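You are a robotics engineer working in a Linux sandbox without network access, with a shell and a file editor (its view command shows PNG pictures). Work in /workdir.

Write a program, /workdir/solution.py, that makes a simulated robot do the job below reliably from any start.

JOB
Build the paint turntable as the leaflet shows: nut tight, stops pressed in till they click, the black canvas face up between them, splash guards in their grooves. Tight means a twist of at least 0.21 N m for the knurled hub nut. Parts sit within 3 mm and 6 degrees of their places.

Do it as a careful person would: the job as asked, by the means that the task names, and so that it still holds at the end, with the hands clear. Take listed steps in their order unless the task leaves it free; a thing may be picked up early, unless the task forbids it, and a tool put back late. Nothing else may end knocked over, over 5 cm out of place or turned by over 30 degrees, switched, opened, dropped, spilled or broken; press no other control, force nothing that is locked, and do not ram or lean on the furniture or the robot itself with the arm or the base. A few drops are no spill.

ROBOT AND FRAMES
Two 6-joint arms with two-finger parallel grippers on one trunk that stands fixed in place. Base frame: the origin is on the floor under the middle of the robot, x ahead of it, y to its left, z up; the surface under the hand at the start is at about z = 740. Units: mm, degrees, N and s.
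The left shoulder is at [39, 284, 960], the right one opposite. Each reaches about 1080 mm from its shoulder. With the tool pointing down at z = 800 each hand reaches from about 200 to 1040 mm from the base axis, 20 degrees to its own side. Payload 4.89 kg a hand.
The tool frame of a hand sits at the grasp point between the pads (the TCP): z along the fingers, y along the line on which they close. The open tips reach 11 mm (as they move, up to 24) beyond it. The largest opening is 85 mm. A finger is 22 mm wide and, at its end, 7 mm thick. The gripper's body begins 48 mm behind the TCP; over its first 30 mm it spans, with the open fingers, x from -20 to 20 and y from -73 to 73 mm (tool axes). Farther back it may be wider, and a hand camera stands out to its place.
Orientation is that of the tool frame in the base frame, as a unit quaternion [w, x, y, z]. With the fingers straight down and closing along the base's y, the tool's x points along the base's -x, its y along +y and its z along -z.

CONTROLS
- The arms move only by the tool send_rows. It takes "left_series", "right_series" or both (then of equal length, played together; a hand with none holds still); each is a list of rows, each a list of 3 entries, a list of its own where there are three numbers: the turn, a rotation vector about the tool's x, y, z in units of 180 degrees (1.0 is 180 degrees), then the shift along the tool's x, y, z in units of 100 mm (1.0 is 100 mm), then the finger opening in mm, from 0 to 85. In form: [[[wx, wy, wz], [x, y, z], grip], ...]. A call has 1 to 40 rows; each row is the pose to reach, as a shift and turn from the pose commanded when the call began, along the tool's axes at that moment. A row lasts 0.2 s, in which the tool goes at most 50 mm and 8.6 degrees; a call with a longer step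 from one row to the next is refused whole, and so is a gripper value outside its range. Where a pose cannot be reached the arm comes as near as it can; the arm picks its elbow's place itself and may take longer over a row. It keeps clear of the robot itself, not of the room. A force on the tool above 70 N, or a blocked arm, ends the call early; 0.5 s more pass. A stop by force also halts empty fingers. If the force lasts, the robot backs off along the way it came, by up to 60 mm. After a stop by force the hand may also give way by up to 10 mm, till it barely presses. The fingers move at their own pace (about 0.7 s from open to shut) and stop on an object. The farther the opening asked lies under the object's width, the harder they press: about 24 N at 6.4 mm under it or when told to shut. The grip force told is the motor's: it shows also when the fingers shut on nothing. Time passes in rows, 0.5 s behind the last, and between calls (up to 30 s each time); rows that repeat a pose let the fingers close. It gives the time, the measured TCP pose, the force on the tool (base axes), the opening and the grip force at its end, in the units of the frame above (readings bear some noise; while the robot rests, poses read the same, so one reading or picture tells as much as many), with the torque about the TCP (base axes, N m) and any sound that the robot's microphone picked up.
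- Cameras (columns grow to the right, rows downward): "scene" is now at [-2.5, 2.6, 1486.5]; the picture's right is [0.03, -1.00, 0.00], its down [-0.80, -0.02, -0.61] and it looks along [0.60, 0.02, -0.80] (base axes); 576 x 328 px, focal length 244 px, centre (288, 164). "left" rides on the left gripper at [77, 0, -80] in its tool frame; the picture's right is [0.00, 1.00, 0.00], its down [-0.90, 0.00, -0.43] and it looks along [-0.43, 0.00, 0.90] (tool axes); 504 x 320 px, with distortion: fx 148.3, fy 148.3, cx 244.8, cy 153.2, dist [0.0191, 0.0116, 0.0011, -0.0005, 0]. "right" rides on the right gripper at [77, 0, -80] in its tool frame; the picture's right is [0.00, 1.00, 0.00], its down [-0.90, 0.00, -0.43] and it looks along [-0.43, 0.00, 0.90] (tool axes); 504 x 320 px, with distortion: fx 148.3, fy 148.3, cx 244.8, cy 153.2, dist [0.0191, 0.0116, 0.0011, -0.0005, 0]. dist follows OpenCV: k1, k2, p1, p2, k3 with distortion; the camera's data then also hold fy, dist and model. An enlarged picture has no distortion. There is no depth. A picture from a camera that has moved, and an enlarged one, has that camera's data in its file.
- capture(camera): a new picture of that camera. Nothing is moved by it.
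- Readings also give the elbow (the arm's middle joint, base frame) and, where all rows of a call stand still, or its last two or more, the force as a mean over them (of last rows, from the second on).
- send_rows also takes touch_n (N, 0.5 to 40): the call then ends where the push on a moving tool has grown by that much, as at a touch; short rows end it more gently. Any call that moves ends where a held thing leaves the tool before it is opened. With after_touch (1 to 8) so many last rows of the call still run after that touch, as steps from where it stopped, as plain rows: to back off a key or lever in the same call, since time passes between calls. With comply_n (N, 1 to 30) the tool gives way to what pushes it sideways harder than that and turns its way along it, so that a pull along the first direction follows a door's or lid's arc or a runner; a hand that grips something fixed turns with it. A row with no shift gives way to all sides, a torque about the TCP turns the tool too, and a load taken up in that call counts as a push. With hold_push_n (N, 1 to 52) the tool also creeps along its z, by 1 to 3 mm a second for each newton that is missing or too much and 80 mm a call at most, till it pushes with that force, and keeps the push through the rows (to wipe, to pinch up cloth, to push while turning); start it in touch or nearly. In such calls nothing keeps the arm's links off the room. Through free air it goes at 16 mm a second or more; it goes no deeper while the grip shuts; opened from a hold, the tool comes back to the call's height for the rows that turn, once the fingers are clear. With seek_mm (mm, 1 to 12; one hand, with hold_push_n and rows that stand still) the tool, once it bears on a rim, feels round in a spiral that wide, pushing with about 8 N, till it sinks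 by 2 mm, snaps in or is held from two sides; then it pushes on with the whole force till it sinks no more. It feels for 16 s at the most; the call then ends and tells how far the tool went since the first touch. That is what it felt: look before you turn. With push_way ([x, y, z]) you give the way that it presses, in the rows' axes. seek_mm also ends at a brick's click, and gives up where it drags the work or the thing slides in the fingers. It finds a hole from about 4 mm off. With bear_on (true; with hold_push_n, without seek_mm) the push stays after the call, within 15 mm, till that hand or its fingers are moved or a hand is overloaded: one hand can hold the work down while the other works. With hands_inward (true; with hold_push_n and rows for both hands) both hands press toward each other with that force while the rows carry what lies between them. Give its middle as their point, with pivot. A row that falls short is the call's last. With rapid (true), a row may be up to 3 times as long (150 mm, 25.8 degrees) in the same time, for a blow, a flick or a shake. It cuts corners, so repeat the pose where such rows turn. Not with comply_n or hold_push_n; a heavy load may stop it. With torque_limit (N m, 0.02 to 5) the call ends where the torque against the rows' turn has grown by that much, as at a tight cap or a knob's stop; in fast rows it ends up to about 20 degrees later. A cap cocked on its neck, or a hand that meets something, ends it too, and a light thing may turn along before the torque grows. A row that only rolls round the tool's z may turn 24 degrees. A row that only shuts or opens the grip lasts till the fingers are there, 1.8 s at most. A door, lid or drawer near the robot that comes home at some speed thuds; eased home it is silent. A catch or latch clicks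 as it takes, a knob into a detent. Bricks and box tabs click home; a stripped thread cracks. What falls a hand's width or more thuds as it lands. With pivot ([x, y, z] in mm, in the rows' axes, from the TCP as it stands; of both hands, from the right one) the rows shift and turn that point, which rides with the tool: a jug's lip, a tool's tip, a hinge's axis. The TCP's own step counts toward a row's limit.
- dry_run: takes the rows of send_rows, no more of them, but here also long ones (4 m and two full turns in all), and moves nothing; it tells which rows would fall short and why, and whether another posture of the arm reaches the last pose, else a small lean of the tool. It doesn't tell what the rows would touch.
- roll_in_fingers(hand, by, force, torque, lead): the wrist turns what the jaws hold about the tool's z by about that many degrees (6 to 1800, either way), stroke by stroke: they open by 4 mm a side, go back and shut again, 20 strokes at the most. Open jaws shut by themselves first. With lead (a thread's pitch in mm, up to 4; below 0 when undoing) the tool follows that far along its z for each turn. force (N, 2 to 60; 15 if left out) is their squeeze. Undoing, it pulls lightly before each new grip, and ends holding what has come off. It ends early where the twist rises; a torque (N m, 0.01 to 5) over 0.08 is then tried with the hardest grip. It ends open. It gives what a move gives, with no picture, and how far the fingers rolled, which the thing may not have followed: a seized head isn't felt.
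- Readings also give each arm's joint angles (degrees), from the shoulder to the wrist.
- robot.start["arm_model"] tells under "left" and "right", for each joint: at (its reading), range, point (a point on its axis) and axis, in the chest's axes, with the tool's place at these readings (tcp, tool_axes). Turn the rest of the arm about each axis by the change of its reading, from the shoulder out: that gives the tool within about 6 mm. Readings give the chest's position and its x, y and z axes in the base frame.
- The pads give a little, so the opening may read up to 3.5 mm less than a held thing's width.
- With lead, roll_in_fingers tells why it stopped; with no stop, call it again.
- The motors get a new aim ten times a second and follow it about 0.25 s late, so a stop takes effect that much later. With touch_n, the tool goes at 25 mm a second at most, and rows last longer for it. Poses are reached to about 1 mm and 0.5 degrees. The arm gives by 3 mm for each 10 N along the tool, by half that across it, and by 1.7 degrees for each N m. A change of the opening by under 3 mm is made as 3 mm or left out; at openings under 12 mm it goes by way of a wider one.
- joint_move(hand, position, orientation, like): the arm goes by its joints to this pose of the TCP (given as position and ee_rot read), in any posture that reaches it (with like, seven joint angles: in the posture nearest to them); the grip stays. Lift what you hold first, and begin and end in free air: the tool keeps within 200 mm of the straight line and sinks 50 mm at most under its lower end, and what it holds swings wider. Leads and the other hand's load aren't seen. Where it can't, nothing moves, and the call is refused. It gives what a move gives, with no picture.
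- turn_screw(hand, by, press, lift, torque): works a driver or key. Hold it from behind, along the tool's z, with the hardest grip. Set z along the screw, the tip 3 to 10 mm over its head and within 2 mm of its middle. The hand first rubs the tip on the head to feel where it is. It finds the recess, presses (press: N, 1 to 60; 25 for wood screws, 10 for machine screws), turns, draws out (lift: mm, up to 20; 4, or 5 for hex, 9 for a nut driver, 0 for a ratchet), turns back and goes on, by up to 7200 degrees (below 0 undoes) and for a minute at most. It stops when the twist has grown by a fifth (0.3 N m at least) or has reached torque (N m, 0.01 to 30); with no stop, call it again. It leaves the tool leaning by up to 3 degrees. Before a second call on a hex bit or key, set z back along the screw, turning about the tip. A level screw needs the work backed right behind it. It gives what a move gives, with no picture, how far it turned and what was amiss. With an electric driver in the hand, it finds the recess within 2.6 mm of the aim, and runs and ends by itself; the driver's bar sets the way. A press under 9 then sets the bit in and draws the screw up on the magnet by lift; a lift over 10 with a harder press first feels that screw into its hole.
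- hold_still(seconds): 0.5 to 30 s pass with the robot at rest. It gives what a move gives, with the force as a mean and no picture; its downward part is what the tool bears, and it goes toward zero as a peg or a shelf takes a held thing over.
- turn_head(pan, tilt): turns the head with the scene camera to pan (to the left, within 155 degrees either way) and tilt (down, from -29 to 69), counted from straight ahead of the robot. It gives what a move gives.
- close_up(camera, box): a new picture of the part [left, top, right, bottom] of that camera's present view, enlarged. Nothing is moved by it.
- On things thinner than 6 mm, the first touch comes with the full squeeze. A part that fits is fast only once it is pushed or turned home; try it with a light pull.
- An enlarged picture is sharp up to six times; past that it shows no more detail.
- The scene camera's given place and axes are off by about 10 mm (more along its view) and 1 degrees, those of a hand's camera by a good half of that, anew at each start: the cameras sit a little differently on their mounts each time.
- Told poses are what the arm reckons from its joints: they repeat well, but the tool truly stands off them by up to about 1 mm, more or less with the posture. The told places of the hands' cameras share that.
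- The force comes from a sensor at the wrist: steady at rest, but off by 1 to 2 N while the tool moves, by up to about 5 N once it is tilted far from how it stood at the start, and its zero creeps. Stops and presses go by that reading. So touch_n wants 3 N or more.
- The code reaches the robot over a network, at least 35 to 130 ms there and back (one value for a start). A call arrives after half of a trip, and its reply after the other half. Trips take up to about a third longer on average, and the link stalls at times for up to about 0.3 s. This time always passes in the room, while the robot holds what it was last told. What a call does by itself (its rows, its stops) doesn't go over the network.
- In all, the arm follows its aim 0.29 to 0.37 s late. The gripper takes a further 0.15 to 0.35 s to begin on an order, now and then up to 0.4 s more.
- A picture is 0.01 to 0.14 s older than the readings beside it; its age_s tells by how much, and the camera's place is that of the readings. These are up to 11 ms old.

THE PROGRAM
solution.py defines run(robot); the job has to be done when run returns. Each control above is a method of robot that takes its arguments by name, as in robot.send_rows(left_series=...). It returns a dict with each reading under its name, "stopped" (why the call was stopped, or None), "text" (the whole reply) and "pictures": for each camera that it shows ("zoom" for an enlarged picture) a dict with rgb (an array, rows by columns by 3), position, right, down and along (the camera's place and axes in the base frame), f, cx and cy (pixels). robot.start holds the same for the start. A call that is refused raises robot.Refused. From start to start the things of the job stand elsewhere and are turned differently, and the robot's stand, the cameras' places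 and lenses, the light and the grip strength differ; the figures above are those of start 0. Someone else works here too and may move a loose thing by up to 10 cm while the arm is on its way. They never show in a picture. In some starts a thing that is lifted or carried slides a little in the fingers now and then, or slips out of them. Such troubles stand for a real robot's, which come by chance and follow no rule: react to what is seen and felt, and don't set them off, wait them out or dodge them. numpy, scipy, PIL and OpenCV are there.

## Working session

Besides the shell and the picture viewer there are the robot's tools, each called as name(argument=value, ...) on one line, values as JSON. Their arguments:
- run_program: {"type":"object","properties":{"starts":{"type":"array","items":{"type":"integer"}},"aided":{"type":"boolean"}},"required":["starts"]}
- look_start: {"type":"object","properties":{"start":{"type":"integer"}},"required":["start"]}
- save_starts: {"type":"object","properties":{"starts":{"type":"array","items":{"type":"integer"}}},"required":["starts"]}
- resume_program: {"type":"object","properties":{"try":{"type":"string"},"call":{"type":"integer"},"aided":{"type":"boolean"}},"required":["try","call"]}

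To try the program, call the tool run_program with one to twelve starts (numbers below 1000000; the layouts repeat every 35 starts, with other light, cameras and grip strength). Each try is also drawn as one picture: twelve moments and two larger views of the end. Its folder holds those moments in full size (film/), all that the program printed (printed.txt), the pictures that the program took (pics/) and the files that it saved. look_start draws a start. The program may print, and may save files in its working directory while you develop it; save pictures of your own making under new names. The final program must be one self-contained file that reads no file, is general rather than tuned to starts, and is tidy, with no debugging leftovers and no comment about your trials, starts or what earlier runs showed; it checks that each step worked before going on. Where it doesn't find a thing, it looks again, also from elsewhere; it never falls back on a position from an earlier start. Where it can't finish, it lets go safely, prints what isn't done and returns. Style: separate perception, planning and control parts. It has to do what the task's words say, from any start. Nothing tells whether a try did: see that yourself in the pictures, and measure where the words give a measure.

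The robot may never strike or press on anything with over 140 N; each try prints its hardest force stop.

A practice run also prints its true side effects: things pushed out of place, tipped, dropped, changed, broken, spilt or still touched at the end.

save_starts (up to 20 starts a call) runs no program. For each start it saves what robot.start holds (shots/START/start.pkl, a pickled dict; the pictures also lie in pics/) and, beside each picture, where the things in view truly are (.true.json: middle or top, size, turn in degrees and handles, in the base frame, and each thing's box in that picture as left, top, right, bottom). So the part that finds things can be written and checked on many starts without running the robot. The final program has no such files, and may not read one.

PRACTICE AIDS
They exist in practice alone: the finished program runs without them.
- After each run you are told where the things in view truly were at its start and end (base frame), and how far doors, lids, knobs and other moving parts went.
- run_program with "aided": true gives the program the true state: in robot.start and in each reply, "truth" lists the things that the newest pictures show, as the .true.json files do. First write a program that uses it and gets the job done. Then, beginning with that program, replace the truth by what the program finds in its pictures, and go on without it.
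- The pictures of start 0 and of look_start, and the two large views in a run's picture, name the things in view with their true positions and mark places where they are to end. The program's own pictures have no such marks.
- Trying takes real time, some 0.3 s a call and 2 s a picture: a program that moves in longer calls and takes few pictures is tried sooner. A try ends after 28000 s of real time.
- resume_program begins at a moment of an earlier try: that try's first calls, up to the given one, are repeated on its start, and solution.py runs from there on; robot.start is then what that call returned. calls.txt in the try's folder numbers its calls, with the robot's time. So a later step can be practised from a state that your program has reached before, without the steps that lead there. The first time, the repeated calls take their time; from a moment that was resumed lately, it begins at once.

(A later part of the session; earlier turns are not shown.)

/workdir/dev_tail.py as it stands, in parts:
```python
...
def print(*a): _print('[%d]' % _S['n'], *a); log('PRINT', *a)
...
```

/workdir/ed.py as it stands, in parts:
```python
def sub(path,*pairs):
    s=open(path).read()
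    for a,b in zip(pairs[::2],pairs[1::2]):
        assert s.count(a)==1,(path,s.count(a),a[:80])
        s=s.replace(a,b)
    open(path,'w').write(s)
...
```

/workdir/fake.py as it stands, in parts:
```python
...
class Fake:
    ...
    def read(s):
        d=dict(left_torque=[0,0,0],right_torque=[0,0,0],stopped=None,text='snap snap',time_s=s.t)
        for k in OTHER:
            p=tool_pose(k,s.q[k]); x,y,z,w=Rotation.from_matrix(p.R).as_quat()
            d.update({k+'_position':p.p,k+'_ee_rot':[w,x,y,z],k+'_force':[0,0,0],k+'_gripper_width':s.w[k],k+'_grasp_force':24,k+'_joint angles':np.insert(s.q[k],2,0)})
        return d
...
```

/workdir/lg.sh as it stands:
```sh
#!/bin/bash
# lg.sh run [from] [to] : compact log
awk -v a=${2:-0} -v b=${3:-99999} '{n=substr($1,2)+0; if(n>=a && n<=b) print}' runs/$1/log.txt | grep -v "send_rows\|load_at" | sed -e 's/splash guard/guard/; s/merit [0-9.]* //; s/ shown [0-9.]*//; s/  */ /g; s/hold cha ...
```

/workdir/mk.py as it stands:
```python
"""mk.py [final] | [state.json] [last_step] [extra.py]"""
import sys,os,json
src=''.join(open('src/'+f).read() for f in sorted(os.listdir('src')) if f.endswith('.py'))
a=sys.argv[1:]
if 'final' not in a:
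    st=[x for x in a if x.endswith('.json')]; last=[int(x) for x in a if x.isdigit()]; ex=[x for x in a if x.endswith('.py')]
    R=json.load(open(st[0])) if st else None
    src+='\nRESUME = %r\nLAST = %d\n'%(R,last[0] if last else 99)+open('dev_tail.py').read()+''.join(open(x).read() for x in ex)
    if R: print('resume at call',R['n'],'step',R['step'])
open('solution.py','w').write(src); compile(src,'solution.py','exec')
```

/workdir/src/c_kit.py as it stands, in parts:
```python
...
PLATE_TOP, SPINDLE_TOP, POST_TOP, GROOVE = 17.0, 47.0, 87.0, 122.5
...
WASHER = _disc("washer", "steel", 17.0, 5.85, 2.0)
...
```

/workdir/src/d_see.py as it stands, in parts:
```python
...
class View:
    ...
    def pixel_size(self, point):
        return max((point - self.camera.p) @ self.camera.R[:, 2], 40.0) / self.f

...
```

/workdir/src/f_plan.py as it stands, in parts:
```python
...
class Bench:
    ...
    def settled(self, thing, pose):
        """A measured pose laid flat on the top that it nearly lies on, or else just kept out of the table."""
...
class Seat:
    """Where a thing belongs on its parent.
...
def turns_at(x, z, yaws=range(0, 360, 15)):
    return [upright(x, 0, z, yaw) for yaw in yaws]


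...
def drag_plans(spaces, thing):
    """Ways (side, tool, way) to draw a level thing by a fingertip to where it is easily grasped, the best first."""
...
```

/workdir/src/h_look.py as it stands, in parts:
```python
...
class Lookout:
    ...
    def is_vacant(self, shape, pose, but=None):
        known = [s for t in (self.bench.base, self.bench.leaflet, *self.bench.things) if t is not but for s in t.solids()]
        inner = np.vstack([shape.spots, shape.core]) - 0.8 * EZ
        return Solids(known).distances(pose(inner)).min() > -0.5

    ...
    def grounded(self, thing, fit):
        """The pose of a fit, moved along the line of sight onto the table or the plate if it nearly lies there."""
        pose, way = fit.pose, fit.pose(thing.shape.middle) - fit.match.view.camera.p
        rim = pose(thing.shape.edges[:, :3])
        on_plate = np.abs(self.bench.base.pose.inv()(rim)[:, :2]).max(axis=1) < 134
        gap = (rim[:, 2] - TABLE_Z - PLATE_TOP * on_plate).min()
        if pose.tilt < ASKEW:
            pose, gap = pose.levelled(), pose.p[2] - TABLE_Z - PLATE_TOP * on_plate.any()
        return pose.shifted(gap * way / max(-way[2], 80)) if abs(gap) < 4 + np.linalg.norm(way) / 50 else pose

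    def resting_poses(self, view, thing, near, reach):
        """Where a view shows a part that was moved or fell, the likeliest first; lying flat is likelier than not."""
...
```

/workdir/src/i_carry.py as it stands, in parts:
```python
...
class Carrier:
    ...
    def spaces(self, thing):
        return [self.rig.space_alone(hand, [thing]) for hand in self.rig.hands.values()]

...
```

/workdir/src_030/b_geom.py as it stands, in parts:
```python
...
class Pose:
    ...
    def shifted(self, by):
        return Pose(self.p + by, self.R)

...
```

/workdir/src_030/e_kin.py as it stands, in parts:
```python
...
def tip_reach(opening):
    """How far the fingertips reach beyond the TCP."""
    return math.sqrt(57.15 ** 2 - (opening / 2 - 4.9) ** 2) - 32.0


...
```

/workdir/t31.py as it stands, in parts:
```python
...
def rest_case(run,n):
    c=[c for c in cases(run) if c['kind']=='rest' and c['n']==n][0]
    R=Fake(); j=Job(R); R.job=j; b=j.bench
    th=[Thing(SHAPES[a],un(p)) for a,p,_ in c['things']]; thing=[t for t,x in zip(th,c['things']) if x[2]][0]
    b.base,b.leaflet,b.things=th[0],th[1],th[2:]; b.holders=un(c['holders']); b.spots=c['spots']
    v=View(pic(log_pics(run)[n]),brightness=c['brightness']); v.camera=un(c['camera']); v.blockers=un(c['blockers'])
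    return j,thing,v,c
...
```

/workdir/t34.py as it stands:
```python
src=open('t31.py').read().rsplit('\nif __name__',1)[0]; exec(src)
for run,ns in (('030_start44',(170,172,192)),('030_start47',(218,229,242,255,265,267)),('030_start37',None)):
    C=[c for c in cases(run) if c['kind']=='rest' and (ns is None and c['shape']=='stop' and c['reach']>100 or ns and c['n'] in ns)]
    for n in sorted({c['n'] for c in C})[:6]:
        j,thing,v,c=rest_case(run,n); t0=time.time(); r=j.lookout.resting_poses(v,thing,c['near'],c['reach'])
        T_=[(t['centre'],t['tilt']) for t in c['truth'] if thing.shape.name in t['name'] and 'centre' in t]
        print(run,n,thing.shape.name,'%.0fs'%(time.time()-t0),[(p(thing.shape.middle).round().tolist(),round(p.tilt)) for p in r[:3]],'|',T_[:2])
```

```bash
cd /workdir; cat ed.py; cat > e1.py <<'E'
from ed import *
sub('src/h_look.py','''        """The pose of a fit, moved along the line of sight onto the table or the plate if it nearly lies there."""
        pose, way = fit.pose, fit.pose(thing.shape.middle) - fit.match.view.camera.p
''','''        """The pose of a fit, moved along the line of sight onto the table or the plate if it may well lie there."""
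        pose, view = fit.pose, fit.match.view
        way = pose(thing.shape.middle) - view.camera.p
        doubt = 4 + np.linalg.norm(way) * max(0.02, view.pixel_size(pose.p) / thing.shape.radius)
''')
sub('src/h_look.py','''        return pose.shifted(gap * way / max(-way[2], 80)) if abs(gap) < 4 + np.linalg.norm(way) / 50 else pose
''','''        lowered = pose.shifted(gap * way / max(-way[2], 80))
        return lowered if abs(gap) < doubt and self.is_vacant(thing.shape, lowered, thing) else pose
''')
E
python3 e1.py; sed -i 's/for run,ns in (.*/for run,ns in (("030_start44",(170,172,192)),("030_start47",(218,229,255,265,267))):/' t34.py; python3 mk.py; python3 t34.py; cat t32.py; cat fake.py
```

```text
def sub(path,*pairs):
    s=open(path).read()
    for a,b in zip(pairs[::2],pairs[1::2]):
        assert s.count(a)==1,(path,s.count(a),a[:80])
        s=s.replace(a,b)
    open(path,'w').write(s)
def between(path,start,end,new):
    s=open(path).read(); i=s.index(start); j=len(s) if end is None else s.index(end,i)
    open(path,'w').write(s[:i]+new+s[j:])
030_start44 170 washer 10s [] | [([858.0, 9.0, 741.0], 0), ([705.0, -110.0, 758.0], 0)]
030_start44 172 washer 11s [([858.0, 10.0, 745.0], 15), ([859.0, 9.0, 741.0], 0), ([859.0, 10.0, 744.0], 12)] | [([858.0, 9.0, 741.0], 0), ([705.0, -110.0, 758.0], 0)]
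030_start44 192 stop 7s [([550.0, -31.0, 753.0], 82), ([550.0, -31.0, 753.0], 82), ([550.0, -31.0, 753.0], 82)] | [([551.0, -30.0, 753.0], 90), ([442.0, 35.0, 761.0], 0)]
030_start47 218 stop 6s [([505.0, 142.0, 764.0], 50), ([505.0, 142.0, 763.0], 50), ([505.0, 143.0, 764.0], 124)] | [([506.0, 141.0, 752.0], 125), ([392.0, 235.0, 761.0], 0)]
030_start47 229 stop 5s [([507.0, 144.0, 763.0], 124), ([507.0, 144.0, 762.0], 123), ([507.0, 144.0, 763.0], 123)] | [([506.0, 141.0, 752.0], 125), ([392.0, 235.0, 761.0], 0)]
030_start47 255 stop 5s [([503.0, 138.0, 762.0], 124), ([507.0, 142.0, 754.0], 128), ([507.0, 142.0, 754.0], 128)] | [([506.0, 141.0, 752.0], 125), ([392.0, 235.0, 761.0], 0)]
030_start47 265 stop 2s [] | [([506.0, 141.0, 752.0], 125), ([392.0, 235.0, 761.0], 0)]
030_start47 267 stop 6s [([506.0, 143.0, 763.0], 124), ([507.0, 143.0, 760.0], 7), ([507.0, 143.0, 760.0], 7)] | [([506.0, 141.0, 752.0], 125), ([392.0, 235.0, 761.0], 0)]
src=open('t31.py').read().rsplit('\nif __name__',1)[0]; exec(src)
# two-view fit on the leaning washers, far + near view
for run,n1,n2 in (('029_start37',51,49),('029_start44',63,61),('029_start40',259,257),('029_start40',60,58),('029_start40',89,87),('029_start40',139,137),('029_start40',116,114),('029_start40',209,207),('029_start40',235,233)):
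    j,thing,v,c=rest_case(run,n1); v2=rest_case(run,n2)[2]; sh=thing.shape; t0=time.time()
    fit=best(refine(v,sh,p,FALLEN,j.bench.solids([thing]),5.0,p.R,v2) for p in un(c['result'])[:8])
    p=j.bench.settled(thing,fit.pose); T_=[t for t in c['truth'] if sh.name.split()[-1] in t['name'] and 'centre' in t]; t=min(T_,key=lambda t:np.linalg.norm(p.p-t['centre']))
    print(sh.name,'merit %.2f'%fit.merit,fit.pose(sh.middle),'tilt %.1f'%fit.pose.tilt,'->',p(sh.middle),round(p.tilt),t['centre'],t['tilt'],'base %.0f'%np.degrees(np.arccos(unit(p.p-v.camera.p)@unit(p.p-v2.camera.p))))
    thing.pose=p
    if p.tilt>3:
        seat=Seat(j.bench.base,turns_at(0,PLATE_TOP),30); t0=time.time()
        goal,plans=j.carrier.plans(thing,seat); print('   ',goal is seat,len(plans),'%.0fs'%(time.time()-t0))
        for q in plans[:3]: print('    ',q.side,'%.1f'%q.cost,q.grasp.wide,(p@q.grasp.tool).R[:,2],(p@q.grasp.tool)((0,0,tip_reach(q.grasp.width))),q.place.p,round(q.place.tilt))
"""kinematic stand-in: fake.py layouts..."""
exec(open('t7.py').read().split("\nif __name__")[0])
import traceback; WATCH=os.environ.get("WATCH")
class Fake:
    class Refused(Exception): pass
    def __init__(s):
        s.q={k:solve_joints(k,PARKED[k]) for k in OTHER}; s.w={k:85. for k in OTHER}; s.t=0; s.n=0; s.job=None; s.worst=(99,)
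        s.start=dict(s.read(),pictures={k:dict(f=148,cx=245,cy=153,rgb=np.zeros((320,504,3))) for k in OTHER})
    def read(s):
        d=dict(left_torque=[0,0,0],right_torque=[0,0,0],stopped=None,text='snap snap',time_s=s.t)
        for k in OTHER:
            p=tool_pose(k,s.q[k]); x,y,z,w=Rotation.from_matrix(p.R).as_quat()
            d.update({k+'_position':p.p,k+'_ee_rot':[w,x,y,z],k+'_force':[0,0,0],k+'_gripper_width':s.w[k],k+'_grasp_force':24,k+'_joint angles':np.insert(s.q[k],2,0)})
        return d
    def send_rows(s,touch_n=None,**a):
        s.n+=1
        for key,rows in a.items():
            k=key[:-7]; P=tool_pose(k,s.q[k]); last=P; assert 0<len(rows)<=40
            for w,x,g in rows:
                p=P@Pose(np.array(x)*100,rot(np.array(w)*180)); d=last.gap(p); assert d[0]<=50 and d[1]<=8.6,d; last=p
                q=solve_joints(k,p,near_roll=s.q[k][5])
                if q is None or np.any(q<JOINT_LOW-4) or np.any(q>JOINT_HIGH+4) or np.abs(q-s.q[k]).max()>25: print('  JOINTS',k,q,s.q[k]); assert q is not None
                s.q[k]=q
            h=s.job.rig.hands[k]; s.w[k]=max(g,s.w[k]) if h.load else g
        s.t+=.2*len(rows)+.7
        return s.read()
    def hold_still(s,**a): s.t+=.7; return s.read()
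    def roll_in_fingers(s,**a): return dict(s.read(),stopped='torque asked',**{'fingers rolled':2200})
_seize=Hand.seize
def seize(h,thing,g):
    j=h.jaws
    def jaws(o): j(o); h.link.robot.w[h.side]=g.width; h.link.readings[h.side+'_gripper_width']=g.width
    h.jaws=jaws; r=_seize(h,thing,g); del h.jaws; return r
Hand.seize=seize
Lookout.sight=lambda s,hand,thing,*a,**k: thing.pose
Lookout.held_part=lambda s,h: h.load.pose
def _hg(s,hand):
    guard, tool, watcher = hand.load, hand.pose, s.rig.other(hand); rim=guard.pose(GUARD.edges[::5,:3]); t0=s.link.robot.t
    s.rig.move_to_see(watcher, poses_before_face(rim.mean(axis=0), guard.pose.R[:, 1], watcher.pose), rim, [guard])
    sp=s.rig.space(watcher); sp.solid_list=s.bench.solids([guard])+hand.blockers(); d=rim.mean(axis=0)-watcher.pose(HAND_CAMERA.p)
    if WATCH: print('   watch',watcher.side,'seen %.2f square %.2f dist %.0f t %.0f'%(sp.seen_share(watcher.pose,rim,watcher.grip),abs(unit(d)@guard.pose.R[:,1]),np.linalg.norm(d),s.link.robot.t-t0))
    s.rig.park(watcher)
    return guard.pose
Lookout.held_guard=_hg
_feel=Hand.feel
Hand.feel=lambda h,p,f,step=4.: _feel(h,p,f,step) or (1. if f==3. and step==2. else 0.)
def press(r,tools,push): r.play_both({k:[t.raised(d) for d in (15,0,35)] for k,t in tools.items()}); return 2
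Rig.press_both=press
def make(s):
    R=Fake(); j=Job(R); R.job=j; b=bench_of(s); j.bench.__dict__.update(b.__dict__); return R,j
if __name__=='__main__':
  for s in [int(a) for a in sys.argv[1:]]:
    R,j=make(s); out=[]; c00=time.process_time()
    for name,f in j.steps()[1:]:
        t0,c0=R.t,time.process_time()
        try: j.perform(name,f)
        except Exception as e: print(s,name,repr(e),traceback.format_exc()[-1500:]); break
        out.append('%.0f+%.0f'%(R.t-t0,time.process_time()-c0))
    j.withdraw(); print(s,' '.join(out),'| total %.0f+%.0f'%(R.t,time.process_time()-c00),flush=True)
```

```bash
cd /workdir; ./lg.sh 030_start47 214 280 130 | cut -c1-130; ./lg.sh 030_start44 166 184 130; (python3 fake.py 0 1 > f1.txt &  python3 fake.py 5 8 > f2.txt & python3 fake.py 12 13 > f3.txt; wait); cat f1.txt f2.txt f3.txt; nproc
```

```text
[214 585s] DROP tumble stop [455.19 169.87 785.21]
[216 588s] PRINT stop: dropped
[218 590s] resting stop reach 280 cpu 8 [([393.0, 234.0, 763.0], 0), ([340.0, 232.0, 770.0], 161), ([393.0, 233.0, 766.0], 9)] | t
[223 616s] resting stop reach 35 cpu 3 [] | truth [([506.0, 141.0, 752.0], -23.0, 125), ([392.0, 235.0, 761.0], 180.0, 0), ([338.0
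[223 616s] resting stop reach 35 cpu 3 [] | truth [([506.0, 141.0, 752.0], -23.0, 125), ([392.0, 235.0, 761.0], 180.0, 0), ([338.0
[227 632s] resting stop reach 35 cpu 3 [([337.0, 234.0, 764.0], 18), ([373.0, 237.0, 787.0], 16)] | truth [([506.0, 141.0, 752.0],
[229 638s] resting stop reach 280 cpu 2 [([393.0, 234.0, 762.0], 0), ([340.0, 234.0, 762.0], 0)] | truth [([506.0, 141.0, 752.0], 
[234 653s] resting stop reach 35 cpu 3 [] | truth [([506.0, 141.0, 752.0], -23.0, 125), ([392.0, 235.0, 761.0], 180.0, 0), ([338.0
[234 653s] resting stop reach 35 cpu 3 [([394.0, 233.0, 764.0], 17)] | truth [([506.0, 141.0, 752.0], -23.0, 125), ([392.0, 235.0,
[240 681s] resting stop reach 35 cpu 3 [] | truth [([506.0, 141.0, 752.0], -23.0, 125), ([392.0, 235.0, 761.0], 180.0, 0), ([338.0
[240 681s] resting stop reach 35 cpu 3 [] | truth [([506.0, 141.0, 752.0], -23.0, 125), ([392.0, 235.0, 761.0], 180.0, 0), ([338.0
[242 690s] resting stop reach 280 cpu 8 [([393.0, 234.0, 762.0], 0), ([339.0, 234.0, 762.0], 0), ([393.0, 233.0, 762.0], 0)] | tru
[247 712s] resting stop reach 35 cpu 3 [([393.0, 233.0, 764.0], 17)] | truth [([506.0, 141.0, 752.0], -23.0, 125), ([392.0, 235.0,
[253 736s] resting stop reach 35 cpu 2 [([339.0, 233.0, 764.0], 17)] | truth [([506.0, 141.0, 752.0], -23.0, 125), ([392.0, 235.0,
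[255 744s] resting stop reach 280 cpu 1 [([391.0, 232.0, 762.0], 0), ([338.0, 232.0, 762.0], 0)] | truth [([506.0, 141.0, 752.0], 
[259 755s] resting stop reach 35 cpu 2 [([392.0, 233.0, 763.0], 18)] | truth [([506.0, 141.0, 752.0], -23.0, 125), ([392.0, 235.0,
[263 768s] resting stop reach 35 cpu 2 [([338.0, 233.0, 764.0], 18)] | truth [([506.0, 141.0, 752.0], -23.0, 125), ([392.0, 235.0,
[265 775s] resting stop reach 280 cpu 3 [] | truth [([506.0, 141.0, 752.0], -23.0, 125), ([392.0, 235.0, 761.0], 180.0, 0), ([338.
[267 782s] resting stop reach 280 cpu 8 [([393.0, 234.0, 762.0], 0), ([393.0, 234.0, 761.0], 0), ([393.0, 234.0, 761.0], 0)] | tru
[272 805s] resting stop reach 35 cpu 3 [([394.0, 233.0, 764.0], 17)] | truth [([506.0, 141.0, 752.0], -23.0, 125), ([392.0, 235.0,
[276 818s] resting stop reach 35 cpu 3 [([508.0, 142.0, 752.0], 127), ([508.0, 142.0, 752.0], 127), ([508.0, 142.0, 752.0], 127)] 
[276 818s] found again stop [510. 144.7 757.08] | err [ 0.3 -0.6 1. ] yaw 0.0 tt 125
[276 818s] PRINT FAILED Cramped('no hand can get at the stop')
[276 818s] ERR (0, 0, 0, 0)
[277 829s] plan guard left cost 0.6 wide 22 
[278 829s] sight l guard sup 0.99 col 0.24 n 162 (3 fits) moved [0.32 0.28] -0.0 | err [ 0.4 -0.3 0.5] yaw -0.0 tt 0
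[280 834s] seize l guard True width 4.8 force 23.2 tool [343.2 -58.6 842.6] [-0. 0. -1.]
[166 438s] DROP lean washer [873.1 13.61 783.89]
[168 440s] PRINT washer: dropped
[170 443s] resting washer reach 280 cpu 11 [] | truth [([858.0, 9.0, 741.0], 178.0, 0), ([705.0, -110.0, 758.0], 120.0, 0)]
[172 457s] resting washer reach 280 cpu 3 [([706.0, -110.0, 759.0], 0), ([859.0, 9.0, 741.0], 0), ([857.0, 14.0, 759.0], 0)] | tru
[176 468s] resting washer reach 35 cpu 0 [([706.0, -111.0, 759.0], 0)] | truth [([858.0, 9.0, 741.0], 178.0, 0), ([705.0, -110.0, 
[181 479s] resting washer reach 35 cpu 0 [([859.0, 8.0, 741.0], 0)] | truth [([858.0, 9.0, 741.0], 178.0, 0), ([705.0, -110.0, 758
[181 479s] found again washer [859.12 8.38 740. ] | err [ 1.1 -0.6 0. ] yaw 0.0 tt 0
[181 479s] PRINT FAILED Cramped('no hand can get at the washer')
[182 490s] plan stop left cost 1.3 wide 39 
[183 490s] sight l stop sup 0.94 col 1.00 n 112 (1 fits) moved [ 0.42 -0.34] 0.0 | err [ 1. -0.6 0. ] yaw 0.0 tt 0
0 23+3 22+3 21+2 34+2 24+1 29+3 20+2 27+1 85+8 34+7 79+10 25+1 160+8 | total 590+51
1 24+3 29+3 24+2 34+2 23+1 30+2 21+2 25+1 115+12 41+6 78+12 25+1 185+10 | total 659+57
5 23+3 30+3 21+2 22+2 35+2 29+3 22+2 26+1 89+8 35+6 82+10 25+1 185+9 | total 629+52
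8 23+2 26+2 22+2 20+2 52+5 29+3 22+2 27+1 88+8 33+8 78+14 24+1 157+8 | total 608+57
12 22+3 22+3 25+2 21+2 22+2 21+2 22+2 29+2 98+9 43+7 79+11 25+1 161+12 | total 596+57
13 24+2 20+2 21+2 32+2 23+1 29+3 22+3 25+1 89+8 34+7 78+13 24+1 152+7 | total 582+53
2
```

```bash
cd /workdir; cat > t37.py <<'E'
src=open('t31.py').read().rsplit('\nif __name__',1)[0]; exec(src)
for run,n in (('030_start44',181),('030_start47',276),('030_start44',192),('030_start37',206)):
    j,thing,v,c=rest_case(run,n); thing.pose=j.bench.settled(thing,j.lookout.resting_poses(v,thing,c['near'],c['reach'])[0]); p=thing.pose
    seat=Seat(j.bench.base,turns_at(0,PLATE_TOP+2),30) if thing.shape is WASHER else Seat(j.bench.base,turns_at(60,PLATE_TOP+50),9); t0=time.time()
    goal,plans=j.carrier.plans(thing,seat); print(run,n,thing.shape.name,p.p,round(p.tilt),p.R[:,2],goal is seat,len(plans),'%.0fs'%(time.time()-t0))
    for q in plans[:3]: print('    ',q.side,'%.1f'%q.cost,q.grasp.wide,(p@q.grasp.tool).R[:,2],(p@q.grasp.tool)((0,0,tip_reach(q.grasp.width))),q.place.p,round(q.place.tilt))
    if not plans:
        t0=time.time(); D=drag_plans(j.carrier.spaces(thing),thing); print('   drags',len(D),'%.0fs'%(time.time()-t0),[(s,t.R[:,2],w) for s,t,w in D[:3]])
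E
python3 t37.py; cat x_drop.py; cat x_exp3.py
```

```text
030_start44 181 washer [860.23   8.   740.  ] 0 [0. 0. 1.] True 0 5s
   drags 105 9s [('left', array([-0.24, -0.66, -0.71]), array([ 0., 80.,  0.])), ('left', array([-0.12, -0.7 , -0.71]), array([ 0., 80.,  0.])), ('left', array([ 0.12, -0.7 , -0.71]), array([ 0., 80.,  0.]))]
030_start47 276 stop [505.13 143.49 756.17] 122 [ 0.84 -0.14 -0.53] True 0 0s
   drags 0 0s []
030_start44 192 stop [545.71 -31.38 752.67] 82 [0.99 0.   0.14] True 0 0s
   drags 0 0s []
030_start37 206 stop [298.13  20.4  748.71] 43 [-0.68  0.03  0.73] True 16 3s
     left 1.9 39 [ 0.68 -0.03 -0.73] [301.36  19.76 753.99] [714.3  -59.05 807.  ] 0
     left 2.0 39 [ 0.68 -0.03 -0.73] [297.11  20.45 749.81] [714.3  -59.05 807.  ] 0
     left 2.0 39 [ 0.68 -0.03 -0.73] [297.11  20.45 749.81] [714.3  -59.05 807.  ] 0

_D = dict(rng=None, plan=None, calls=0, done=collections.Counter())
DROPS = {WASHER: 2, BEARING: 1, HUB: 1, ORANGE_BAR: 1, GREEN_BAR: 0, NUT: 1, STOP: 2}
_sz = Hand.seize
def _seize3(self, thing, grasp):
    r = _sz(self, thing, grasp); _D['plan'] = None
    if _D['rng'] is None: _D['rng'] = np.random.default_rng(int(abs(thing.pose.p[1]) * 10))
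    if r and not getattr(thing, 'dropped', 0) and _D['done'][thing.shape] < DROPS.get(thing.shape, 0):
        thing.dropped = 1; _D['done'][thing.shape] += 1; _D['calls'] = 0
        _D['plan'] = (1, 0.6) if _D['rng'].random() < 0.4 else (2, _D['rng'].uniform(0.1, 0.6))
    return r
Hand.seize = _seize3
_pl = Hand.play
def _play3(self, poses, **o):
    if self.load and _D['plan']:
        _D['calls'] += 1
        if _D['calls'] == _D['plan'][0]:
            poses = poses[:40]; k = max(0, int(_D['plan'][1] * len(poses)) - 2); rows = self.rows(poses[:k + 3]); _D['plan'] = None
            wide = min(85., self.width + 10)
            for row in rows[k:]: row[2] = wide
            self.link.call('send_rows', **{self.side + '_series': rows}); self.grip = wide
            self.load.pose = self.pose @ self.hold; log('DROP', self.load.shape.name, 'call', _D['calls'], 'row', k, 'of', len(poses), self.load.pose.p); self.load = None
            raise Slipped('dropped')
    return _pl(self, poses, **o)
Hand.play = _play3
_st3 = Job.steps
def _steps3(job):
    S = _st3(job)
    def two_stops():
        job.see_cross(job.left)
        for bar, x in list(itertools.product(job.bars(), (STOP_CIRCLE, -STOP_CIRCLE)))[job.mounted(STOP):2]:
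            job.mount(STOP, Seat(bar, turns_at(x, BAR_HEIGHT + 1), 9, ring(10, BAR_HEIGHT, x)[::4, :3], 1.0, 0.3))
    job.stops = two_stops
    S = _st3(job)
    return [s for k, s in enumerate(S) if k in (0, 1, 2, 3, 4, 5, 6, 7, 9, 13)]
Job.steps = _steps3
_pf = Job.perform
def _perform3(job, name, step):
    try: _pf(job, name, step)
    except (Missing, Setback) as e:
        print('FAILED', name, repr(e))
        if job.left.load or job.right.load or name == 'find the kit': raise
        if 'washer' in name: job.loose(WASHER).parent = Thing(WASHER, Pose())
Job.perform = _perform3

def _true(shape, hand, pts):
    hand.look(pts, 15); return [t for t in _S['truth'] if TRUE.get(shape.name, shape.name) in t['name'] and 'centre' in t]
def _exp_washer(job, rng):
    b, C, rig = job.bench, job.carrier, job.rig
    w = job.loose(WASHER)
    seat = Seat(b.base, [upright(-60, 0, PLATE_TOP, y) for y in range(0, 360, 15)], 6.0, slack=6.0)
    seat.poses = [b.base.pose.inv() @ upright(*(b.base.pose.p + vec(-55, 20, PLATE_TOP)), y) for y in range(0, 360, 15)]
    C.mount(w, seat); w.parent = None
    hand = job.left if job.left.pose.p[2] < job.right.pose.p[2] else job.right
    yaw = bearing_of(-hand.pose.R[:, 0]); floor = TABLE_Z + PLATE_TOP
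    V = [(42, 0, 0, 0, 26), (42, 2.5, 0, 0, 26), (42, 5, 0, 0, 26), (42, 2.5, 6, 0, 26), (42, 2.5, 0, 15, 26), (42, 5, 0, 15, 26), (42, 2.5, 0, 0, 31), (42, 0, 0, 0, 31), (47, 2.5, 0, 0, 26),
         (39, 3.5, 0, 0, 26), (42, 2.5, 0, 30, 26), (42, 8, 0, 0, 26), (42, 2.5, 0, 0, 0)]
    for k in rng.permutation(len(V)):
        wide, extra, aside, lean, shut = V[k]
        hand.grip = wide
        def tool_for(): 
            t = tool_down(EZ, yaw, lean)
            return tips_at(vec(*w.pose.p[:2], floor + 11 * math.sin(math.radians(lean))) + (aside + (9 if lean else 0)) * heading(yaw), t, wide)
        hand.go(tool_for().raised(30))
        if not job.lookout.update(hand, w, reach=15):
            T = _true(WASHER, hand, w.pose.p[None]); w.pose = upright(*min(T, key=lambda t: np.linalg.norm(w.pose.p - t['centre']))['centre'][:2], floor)
        tool = tool_for(); hand.go(tool.raised(5))
        f0 = np.array(hand.reading('force'))
        left = hand.feel(tool.raised(-6), 4.0, 1.0); z0 = hand.pose.p[2] - tool.p[2]; f1 = hand.reading('force')[2] - f0[2]
        if extra: hand.play([hand.pose.raised(-extra / 2), hand.pose.raised(-extra)])
        f2 = hand.reading('force')[2] - f0[2]; z2 = hand.pose.p[2] - tool.p[2]
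        try: hand.jaws(shut)
        except Setback as e: log('  left while closing')
        f3 = hand.reading('force')[2] - f0[2]; z3 = hand.pose.p[2] - tool.p[2]; w3 = hand.width; w4 = 0
        if w3 > 31.8:
            try: hand.go(tool.raised(12), tool.raised(12).shifted(10 * EY), tool.raised(12), step=6); w4 = hand.width; hand.go(tool.raised(3), step=4)
            except Setback as e: log('  left while lifting')
        log('PINCH', V[k], 'OK ' if w4 > 31.8 else 'BAD', 'touch z %.1f F %.1f | press z %.1f F %.1f | shut z %.1f F %.1f w %.1f grip %.0f | w %.1f' % (z0, f1, z2, f2, z3, f3, w3, hand.reading('grasp_force'), w4))
        if w3 <= 31.8: hand.go(tool.raised(8), step=6)
        hand.jaws(44)
    hand.go(hand.pose.raised(50))
_lower = Carrier.lower
def _lower_many(self, hand, place, seat):
    if not seat.is_snug or _D.get('done'): return _lower(self, hand, place, seat)
    _D['done'] = True
    for err in [(0, 0, 0, 0), (0, 1.5, 0, 0), (1.5, 0, 0, 0), (0, 0, 0, 0), (0, -1.5, 0, 0), (-1.5, 0, 0, 0), (0, 0, 0, 0.6), (0, 0, 0, 0), (1.2, 2.2, 0, 0), (0, 0, 0, 0)]:
        log('TRY', err); n = _S['n']
        tool = place @ upright(*err) @ hand.hold.inv()
        hand.settle(tool.raised(seat.entry + 3)); n = _S['n']
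        ok = hand.dip(7.0, place.R); rubs = (_S['n'] - n - 3) // 2
        if ok:
            hand.go(hand.pose.raised(-8), step=3); hand.force_at_rest()
        T = _true(GUARD, hand, hand.load.pose(GUARD.outline)); t = min(T, key=lambda t: np.linalg.norm(hand.load.pose.p - t['centre']), default=dict(tilt=9))
        log('RESULT', err, ok, 'rubs', rubs, 'true tilt', t['tilt'])
        hand.go(hand.pose.at_height(tool.p[2] + seat.entry + 12), step=8)
        if rubs or t['tilt']: self.lookout.measure_load(hand)
    return _lower(self, hand, self.aim(hand, seat, place), seat)
Carrier.lower = _lower_many
_D = {}
def _exp(job):
    rng = np.random.default_rng(int(job.bench.base.pose.p[0] * 7))
    try: _exp_washer(job, rng)
    except (Setback, Missing) as e:
        print('washer part', repr(e)); job.withdraw()
    dump(job, 13)
    side = QUARTERS[rng.integers(4)]
    frame = upright(0, 0, 0, side)
    grooves = frame(np.vstack([ring(4, POST_TOP, GROOVE, y)[::4, :3] for y in (114, -114)]))
    poses = [frame @ pose for pose in turns_at(GROOVE, PLATE_TOP, (90, 270))]
    job.mount(GUARD, Seat(job.bench.base, poses, POST_TOP - PLATE_TOP, grooves, 2.0, is_snug=True))
_c3 = Link.call
def _capped(self, name, **a):
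    if _S['t'] > 900: raise RuntimeError('time cap')
    return _c3(self, name, **a)
Link.call = _capped
Job.steps = lambda job: [('survey', job.survey), ('exp', lambda: (dump(job, 1), _exp(job)))]
Job.perform = lambda job, name, step: step()
```

```bash
cd /workdir; sed -i 's/^    seat=Seat/    j.bench.things=[t for t in j.bench.things if t.shape not in (HUB,NUT,BEARING,*BARS) or thing.shape is WASHER]\n    seat=Seat/; s/(.030_start44.,181),//' t37.py; python3 t37.py
```

```text
030_start47 276 stop [505.13 143.49 756.17] 122 [ 0.84 -0.14 -0.53] False 16 2s
     left 5.3 39 [-0.67  0.32 -0.67] [502.88 144.15 756.07] [526.42 273.75 749.2 ] 46
     left 5.5 39 [-0.47  0.29 -0.83] [502.58 144.56 754.39] [526.42 273.75 749.2 ] 46
     right 5.6 39 [-0.67  0.32 -0.67] [502.88 144.15 756.07] [240.36 124.87 749.2 ] 46
030_start44 192 stop [545.71 -31.38 752.67] 82 [0.99 0.   0.14] False 16 2s
     left 3.8 39 [ 0.14  0.   -0.99] [550.89 -31.36 749.38] [357.57 -76.61 749.21] 46
     left 4.1 39 [-0.12 -0.   -0.99] [544.   -31.39 751.06] [357.57 -76.61 749.21] 46
     left 4.1 39 [ 0.14  0.   -0.99] [544.81 -31.38 749.5 ] [357.57 -76.61 749.21] 46
030_start37 206 stop [298.13  20.4  748.71] 43 [-0.68  0.03  0.73] True 16 2s
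     left 1.3 39 [ 0.68 -0.03 -0.73] [297.11  20.45 749.81] [714.3  -59.05 807.  ] 0
     left 1.4 39 [ 0.68 -0.03 -0.73] [297.11  20.45 749.81] [714.3  -59.05 807.  ] 0
     left 1.6 39 [ 0.68 -0.03 -0.73] [297.11  20.45 749.81] [714.3  -59.05 807.  ] 0
```

```bash
cd /workdir; cp -r src src_032; python3 mk.py
```

```text
(no output)
```

run_program(starts=[2,3,5,6], aided=true)

```text
start 2: the program ran to its end; ended at 1023 s after 427 calls; force stops 0; side effects: none; picture: runs/032_start2/film.png
truly, at the start (base frame, mm): turntable base middle [655.0, -60.0, 783.0], turned 180.0 degrees; wide washer middle [841.0, 71.0, 759.0], turned 180.0 degrees; wide washer middle [841.0, -1.0, 759.0], turned 180.0 degrees; thrust bearing middle [360.0, -46.0, 745.0], turned 95.0 degrees; turntable hub middle [459.0, -36.0, 768.0], turned 66.0 degrees; orange cross arm middle [981.0, -98.0, 747.0], turned -166.0 degrees; green cross arm middle [992.0, -226.0, 747.0], turned 144.0 degrees; black primed canvas middle [975.0, 20.0, 789.0], turned 180.0 degrees; splash guard middle [360.0, -103.0, 793.0], turned 180.0 degrees; splash guard middle [360.0, -138.0, 793.0], turned 180.0 degrees; splash guard middle [360.0, -173.0, 793.0], turned 180.0 degrees; splash guard middle [360.0, -208.0, 793.0], turned 180.0 degrees; knurled hub nut middle [261.0, 19.0, 747.0], turned 2.0 degrees; canvas stop middle [446.0, 85.0, 761.0], turned 180.0 degrees; canvas stop middle [392.0, 85.0, 761.0], turned 180.0 degrees; canvas stop middle [338.0, 85.0, 761.0], turned 180.0 degrees
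truly, at the end (base frame, mm): turntable base middle [655.0, -60.0, 783.0], turned 180.0 degrees; wide washer middle [655.0, -60.0, 809.0], turned -164.0 degrees; wide washer middle [655.0, -60.0, 758.0], turned 166.0 degrees; thrust bearing middle [655.0, -60.0, 764.0], turned 136.0 degrees; turntable hub middle [655.0, -61.0, 798.0], turned 88.0 degrees; orange cross arm middle [655.0, -61.0, 801.0], turned 179.0 degrees; green cross arm middle [655.0, -60.0, 801.0], turned 90.0 degrees; black primed canvas middle [656.0, -60.0, 827.0], turned 179.0 degrees; splash guard middle [654.0, -183.0, 804.0], turned 180.0 degrees; splash guard middle [532.0, -61.0, 804.0], turned 90.0 degrees; splash guard middle [655.0, 63.0, 804.0], turned 180.0 degrees; splash guard middle [778.0, -61.0, 804.0], turned 90.0 degrees; canvas stop middle [736.0, -61.0, 815.0], turned 180.0 degrees; canvas stop middle [574.0, -60.0, 815.0], turned 179.0 degrees; canvas stop middle [655.0, -141.0, 815.0], turned 90.0 degrees; canvas stop middle [655.0, 21.0, 815.0], turned 91.0 degrees
[63] thrust bearing: what the left hand held slipped out

start 3: the program ran to its end; ended at 569 s after 197 calls; force stops 0; side effects: none; picture: runs/032_start3/film.png
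truly, at the start (base frame, mm): turntable base middle [655.0, -110.0, 783.0], turned -180.0 degrees; wide washer middle [841.0, 21.0, 759.0], turned 180.0 degrees; wide washer middle [841.0, -51.0, 759.0], turned 180.0 degrees; thrust bearing middle [548.0, 105.0, 745.0], turned 144.0 degrees; turntable hub middle [458.0, -48.0, 768.0], turned -96.0 degrees; orange cross arm middle [936.0, -162.0, 747.0], turned 15.0 degrees; green cross arm middle [1064.0, -268.0, 747.0], turned 9.0 degrees; black primed canvas middle [975.0, -30.0, 789.0], turned -180.0 degrees; splash guard middle [360.0, -153.0, 793.0], turned -180.0 degrees; splash guard middle [360.0, -187.0, 793.0], turned -180.0 degrees; splash guard middle [360.0, -223.0, 793.0], turned -180.0 degrees; splash guard middle [360.0, -257.0, 793.0], turned -180.0 degrees; knurled hub nut middle [356.0, -94.0, 747.0], turned 166.0 degrees; canvas stop middle [446.0, 35.0, 761.0], turned -180.0 degrees; canvas stop middle [392.0, 35.0, 761.0], turned -180.0 degrees; canvas stop middle [338.0, 35.0, 761.0], turned -180.0 degrees
truly, at the end (base frame, mm): turntable base middle [655.0, -110.0, 783.0], turned 180.0 degrees; wide washer middle [841.0, 21.0, 759.0], turned 180.0 degrees; thrust bearing middle [655.0, -110.0, 764.0], turned 163.0 degrees; turntable hub middle [655.0, -110.0, 798.0], turned -132.0 degrees; orange cross arm middle [656.0, -110.0, 801.0], turned -44.0 degrees; green cross arm middle [655.0, -110.0, 801.0], turned 49.0 degrees; black primed canvas middle [975.0, -30.0, 789.0], turned -180.0 degrees; splash guard middle [360.0, -153.0, 793.0], turned -180.0 degrees; splash guard middle [360.0, -187.0, 793.0], turned -180.0 degrees; splash guard middle [360.0, -223.0, 793.0], turned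 -180.0 degrees; splash guard middle [360.0, -257.0, 793.0], turned -180.0 degrees; knurled hub nut middle [356.0, -94.0, 747.0], turned 166.0 degrees; canvas stop middle [446.0, 35.0, 761.0], turned -180.0 degrees; canvas stop middle [392.0, 35.0, 761.0], turned -180.0 degrees; canvas stop middle [338.0, 35.0, 761.0], turned -180.0 degrees; canvas stop middle [284.0, 35.0, 761.0], turned -180.0 degrees
[137] washer: it is not where it was seen
[152] washer: it is not where it was seen
[158] Again: lay on the second washer, as the left hand does not get to [ 183. -244.  880.].
[161] washer: it is not where it was seen
[195] Stopped, as no hand can get at the washer. Not done: lay on the second washer; put on the nut; tighten the nut; put in the stops; press the stops home; lay in the canvas; square the cross to the base; put in the splash guards.

start 5: the program ran to its end; ended at 1090 s after 420 calls; force stops 0; side effects: none; picture: runs/032_start5/film.png
truly, at the start (base frame, mm): turntable base middle [705.0, -110.0, 783.0], turned -180.0 degrees; wide washer middle [891.0, 21.0, 759.0], turned 180.0 degrees; wide washer middle [891.0, -51.0, 759.0], turned 180.0 degrees; thrust bearing middle [402.0, -51.0, 745.0], turned 101.0 degrees; turntable hub middle [513.0, -73.0, 768.0], turned -105.0 degrees; orange cross arm middle [988.0, 77.0, 747.0], turned -178.0 degrees; green cross arm middle [1029.0, -166.0, 747.0], turned 9.0 degrees; black primed canvas middle [1025.0, -30.0, 789.0], turned -180.0 degrees; splash guard middle [410.0, -153.0, 793.0], turned -180.0 degrees; splash guard middle [410.0, -187.0, 793.0], turned -180.0 degrees; splash guard middle [410.0, -223.0, 793.0], turned -180.0 degrees; splash guard middle [410.0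, -257.0, 793.0], turned -180.0 degrees; knurled hub nut middle [285.0, -66.0, 747.0], turned -172.0 degrees; canvas stop middle [496.0, 35.0, 761.0], turned -180.0 degrees; canvas stop middle [442.0, 35.0, 761.0], turned -180.0 degrees; canvas stop middle [388.0, 35.0, 761.0], turned -180.0 degrees
truly, at the end (base frame, mm): turntable base middle [705.0, -110.0, 783.0], turned -180.0 degrees; wide washer middle [705.0, -111.0, 809.0], turned -166.0 degrees; wide washer middle [705.0, -110.0, 758.0], turned -164.0 degrees; thrust bearing middle [705.0, -110.0, 764.0], turned 136.0 degrees; turntable hub middle [705.0, -111.0, 798.0], turned -92.0 degrees; orange cross arm middle [705.0, -111.0, 801.0], turned 178.0 degrees; green cross arm middle [705.0, -111.0, 801.0], turned 90.0 degrees; black primed canvas middle [704.0, -110.0, 827.0], turned 179.0 degrees; splash guard middle [705.0, -233.0, 804.0], turned 180.0 degrees; splash guard middle [583.0, -110.0, 804.0], turned 90.0 degrees; splash guard middle [705.0, 12.0, 804.0], turned 180.0 degrees; splash guard middle [827.0, -111.0, 804.0], turned -90.0 degrees; canvas stop middle [786.0, -113.0, 815.0], turned 178.0 degrees; canvas stop middle [624.0, -109.0, 815.0], turned 178.0 degrees; canvas stop middle [706.0, -29.0, 815.0], turned 89.0 degrees; canvas stop middle [705.0, -192.0, 815.0], turned 89.0 degrees

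start 6: the program ran to its end; ended at 1080 s after 411 calls; force stops 0; side effects: none; picture: runs/032_start6/film.png
truly, at the start (base frame, mm): turntable base middle [655.0, 90.0, 783.0], turned 180.0 degrees; wide washer middle [841.0, 221.0, 759.0], turned 180.0 degrees; wide washer middle [841.0, 149.0, 759.0], turned 180.0 degrees; thrust bearing middle [360.0, -215.0, 745.0], turned 117.0 degrees; turntable hub middle [443.0, 112.0, 768.0], turned 160.0 degrees; orange cross arm middle [915.0, 22.0, 747.0], turned 179.0 degrees; green cross arm middle [935.0, -45.0, 747.0], turned 178.0 degrees; black primed canvas middle [975.0, 170.0, 789.0], turned 180.0 degrees; splash guard middle [360.0, 47.0, 793.0], turned 180.0 degrees; splash guard middle [360.0, 12.0, 793.0], turned 180.0 degrees; splash guard middle [360.0, -23.0, 793.0], turned 180.0 degrees; splash guard middle [360.0, -58.0, 793.0], turned 180.0 degrees; knurled hub nut middle [282.0, 163.0, 747.0], turned 166.0 degrees; canvas stop middle [446.0, 235.0, 761.0], turned 180.0 degrees; canvas stop middle [392.0, 235.0, 761.0], turned 180.0 degrees; canvas stop middle [338.0, 235.0, 761.0], turned 180.0 degrees
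truly, at the end (base frame, mm): turntable base middle [655.0, 90.0, 783.0], turned 180.0 degrees; wide washer middle [655.0, 89.0, 809.0], turned -164.0 degrees; wide washer middle [655.0, 90.0, 758.0], turned 165.0 degrees; turntable hub middle [655.0, 89.0, 798.0], turned -91.0 degrees; orange cross arm middle [655.0, 89.0, 801.0], turned 180.0 degrees; green cross arm middle [655.0, 89.0, 801.0], turned 91.0 degrees; black primed canvas middle [656.0, 90.0, 827.0], turned -179.0 degrees; splash guard middle [656.0, -33.0, 804.0], turned 180.0 degrees; splash guard middle [532.0, 89.0, 804.0], turned 90.0 degrees; splash guard middle [656.0, 212.0, 804.0], turned 180.0 degrees; splash guard middle [778.0, 90.0, 804.0], turned 90.0 degrees; canvas stop middle [736.0, 88.0, 815.0], turned 179.0 degrees; canvas stop middle [574.0, 89.0, 815.0], turned 180.0 degrees; canvas stop middle [657.0, 8.0, 815.0], turned 92.0 degrees; canvas stop middle [654.0, 170.0, 815.0], turned -90.0 degrees; scrap tray middle [440.0, -610.0, 755.0], turned 0.0 degrees
[264] Again: press the stops home, as a stop is not under the fingers.
```

```bash
cd /workdir; ./lg.sh 032_start3 128 200 250; ./lg.sh 032_start6 255 275 200
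```

```text
[130 290s] lower True off [-0.26 0.77 -1.02]
[133 293s] sight r green cross arm sup 0.86 col 1.00 n 193 (1 fits) moved [-0.29 -0.82] 0.0 | err [-0.1 -2.2 0. ] yaw 0.0 tt 0
[133 293s] === STEP 6 lay on the second washer cpu 39 pics 39
[136 310s] plan washer left cost 4.8 wide 47 
[137 310s] sight l washer sup 0.20 col 0.93 n 124 (2 fits) NONE | err [-160.5 -45.4 1. ] yaw 0.0 tt 0
[137 310s] PRINT washer: it is not where it was seen
[140 319s] resting washer reach 280 cpu 13 [([632.0, -284.0, 756.0], 68), ([629.0, -286.0, 756.0], 112), ([630.0, -284.0, 756.0], 68)] | truth [([841.0, 21.0, 759.0], 180.0, 0), ([655.0, -110.0, 758.0], 150.0, 0)]
[144 339s] resting washer reach 35 cpu 3 [] | truth [([841.0, 21.0, 759.0], 180.0, 0), ([655.0, -110.0, 758.0], 150.0, 0)]
[144 339s] resting washer reach 35 cpu 2 [] | truth [([841.0, 21.0, 759.0], 180.0, 0), ([655.0, -110.0, 758.0], 150.0, 0)]
[146 348s] resting washer reach 280 cpu 12 [([256.0, -135.0, 754.0], 55), ([256.0, -136.0, 754.0], 55), ([256.0, -135.0, 754.0], 55)] | truth [([841.0, 21.0, 759.0], 180.0, 0), ([655.0, -110.0, 758.0], 150.0, 0)]
[150 369s] resting washer reach 35 cpu 4 [] | truth [([841.0, 21.0, 759.0], 180.0, 0), ([655.0, -110.0, 758.0], 150.0, 0)]
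[150 369s] resting washer reach 35 cpu 4 [([245.0, -107.0, 757.0], 95)] | truth [([841.0, 21.0, 759.0], 180.0, 0), ([655.0, -110.0, 758.0], 150.0, 0)]
[150 369s] found again washer [ 243.57 -107.39 756.8 ] | err [-410.4 2.6 -1.3] yaw 0.0 tt 0
[151 385s] plan washer left cost 3.9 wide 47 VIA tilt 44
[152 385s] sight l washer sup 0.46 col 1.00 n 96 (3 fits) NONE | err [-410.4 2.6 -1.3] yaw 0.0 tt 0
[152 385s] PRINT washer: it is not where it was seen
[154 389s] resting washer reach 280 cpu 13 [([183.0, -312.0, 755.0], 59), ([180.0, -312.0, 755.0], 59), ([180.0, -312.0, 755.0], 59)] | truth [([841.0, 21.0, 759.0], 180.0, 0), ([655.0, -110.0, 758.0], 150.0, 0)]
[158 412s] PRINT Again: lay on the second washer, as the left hand does not get to [ 183. -244. 880.].
[158 412s] === STEP 6 lay on the second washer cpu 101 pics 48
[160 427s] plan washer right cost 7.4 wide 47 
[161 427s] sight r washer sup 0.16 col 0.00 n 124 (1 fits) NONE | err [-472.4 -202.4 -3.2] yaw 0.0 tt 0
[161 427s] PRINT washer: it is not where it was seen
[163 431s] resting washer reach 280 cpu 9 [] | truth [([841.0, 21.0, 759.0], 180.0, 0), ([655.0, -110.0, 758.0], 150.0, 0)]
[165 442s] resting washer reach 280 cpu 8 [] | truth [([841.0, 21.0, 759.0], 180.0, 0), ([655.0, -110.0, 758.0], 150.0, 0)]
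[167 454s] resting washer reach 280 cpu 6 [([241.0, -114.0, 757.0], 102), ([241.0, -112.0, 756.0], 103), ([162.0, -85.0, 757.0], 90)] | truth [([841.0, 21.0, 759.0], 180.0, 0), ([655.0, -110.0, 758.0], 150.0, 0)]
[171 469s] resting washer reach 35 cpu 1 [] | truth [([841.0, 21.0, 759.0], 180.0, 0), ([655.0, -110.0, 758.0], 150.0, 0)]
[171 469s] resting washer reach 35 cpu 2 [] | truth [([841.0, 21.0, 759.0], 180.0, 0), ([655.0, -110.0, 758.0], 150.0, 0)]
[175 482s] resting washer reach 35 cpu 1 [] | truth [([841.0, 21.0, 759.0], 180.0, 0), ([655.0, -110.0, 758.0], 150.0, 0)]
[175 482s] resting washer reach 35 cpu 1 [] | truth [([841.0, 21.0, 759.0], 180.0, 0), ([655.0, -110.0, 758.0], 150.0, 0)]
[177 488s] resting washer reach 280 cpu 10 [([407.0, -392.0, 870.0], 52), ([409.0, -398.0, 862.0], 52), ([408.0, -399.0, 862.0], 52)] | truth [([841.0, 21.0, 759.0], 180.0, 0), ([655.0, -110.0, 758.0], 150.0, 0)]
[181 504s] resting washer reach 35 cpu 1 [([411.0, -392.0, 757.0], 84), ([411.0, -393.0, 757.0], 84), ([411.0, -381.0, 757.0], 84)] | truth [([841.0, 21.0, 759.0], 180.0, 0), ([655.0, -110.0, 758.0], 150.0, 0)]
[181 504s] found again washer [ 410.46 -391.73 756.71] | err [-243.5 -281.7 -1.2] yaw 0.0 tt 0
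[181 504s] dragged False [ 410.46 -391.73 756.71] 0.4850689133695234 -> [ 410.46 -391.73 756.71] 0.4850689133695234
[185 519s] sight l green cross arm sup 0.77 col 1.00 n 217 (1 fits) moved [-0.54 1.72] -0.0 | err [-0.6 -0.5 0. ] yaw 0.0 tt 0
[186 519s] sight l orange cross arm sup 0.86 col 0.83 n 160 (1 fits) moved [-0.31 -0.66] 0.2 | err [ 0.4 -0.4 0. ] yaw 0.2 tt 0
[194 557s] sight l green cross arm sup 0.70 col 1.00 n 225 (5 fits) moved [0.97 0.44] 3.9 | err [ 0.3 -0.5 0. ] yaw -0.1 tt 0
[195 557s] sight l orange cross arm sup 0.76 col 1.00 n 207 (1 fits) moved [-0.12 -0.16] -3.2 | err [-0.7 -0.5 0. ] yaw -0.0 tt 0
[195 557s] dragged False [ 410.46 -391.73 756.71] 0.4850689133695234 -> [ 410.46 -391.73 756.71] 0.4850689133695234
[195 557s] PRINT Stopped, as no hand can get at the washer. Not done: lay on the second washer; put on the nut; tighten the nut; put in the stops; press the stops home; lay in the canvas; square the cross to the base; put in the guards.
[197 569s] END cpu 171 pics 63
[255 694s] pressed 2
[258 703s] sight l green cross arm sup 0.95 col 0.95 n 135 (1 fits) moved [-0.11 0.05] -0.7 | err [ 0.8 -0.4 0. ] yaw 0.5 tt 0
[259 703s] sight l orange cross arm sup 0.95 col 0.96 n 84 (1 fits) moved [-0.29 -0.05] 0.0 | err [ 0.1 -0.5 0. ] yaw 0.2 tt 0
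[263 717s] sight l stop sup 0.95 col 1.00 n 112 (1 fits) moved [1.16 0.09] -0.0 | err [81.2 79.4 1. ] yaw 0.0 tt 0
[264 717s] sight r stop sup 0.98 col 0.18 n 103 (2 fits) NONE | err [-0.1 -0.7 0. ] yaw 0.0 tt 0
[264 717s] PRINT Again: press the stops home, as a stop is not under the fingers.
[264 717s] === STEP 10 press the stops home cpu 58 pics 75
[267 727s] sight l green cross arm sup 0.92 col 0.90 n 135 (1 fits) moved [-0.09 -0.01] 0.0 | err [ 0.7 -0.4 0. ] yaw 0.6 tt 0
[268 727s] sight l orange cross arm sup 0.96 col 0.98 n 84 (1 fits) moved [ 0.05 -0.07] -0.0 | err [ 0.1 -0.6 0. ] yaw 0.2 tt 0
[271 739s] sight l stop sup 0.95 col 1.00 n 112 (1 fits) moved [1.37 0.1 ] -0.0 | err [81.3 79.4 1. ] yaw 0.0 tt 0
[272 739s] sight r stop sup 0.98 col 0.20 n 93 (2 fits) moved [-0.98 -0.09] -0.0 | err [-1.1 -0.8 0. ] yaw 0.0 tt 0
```

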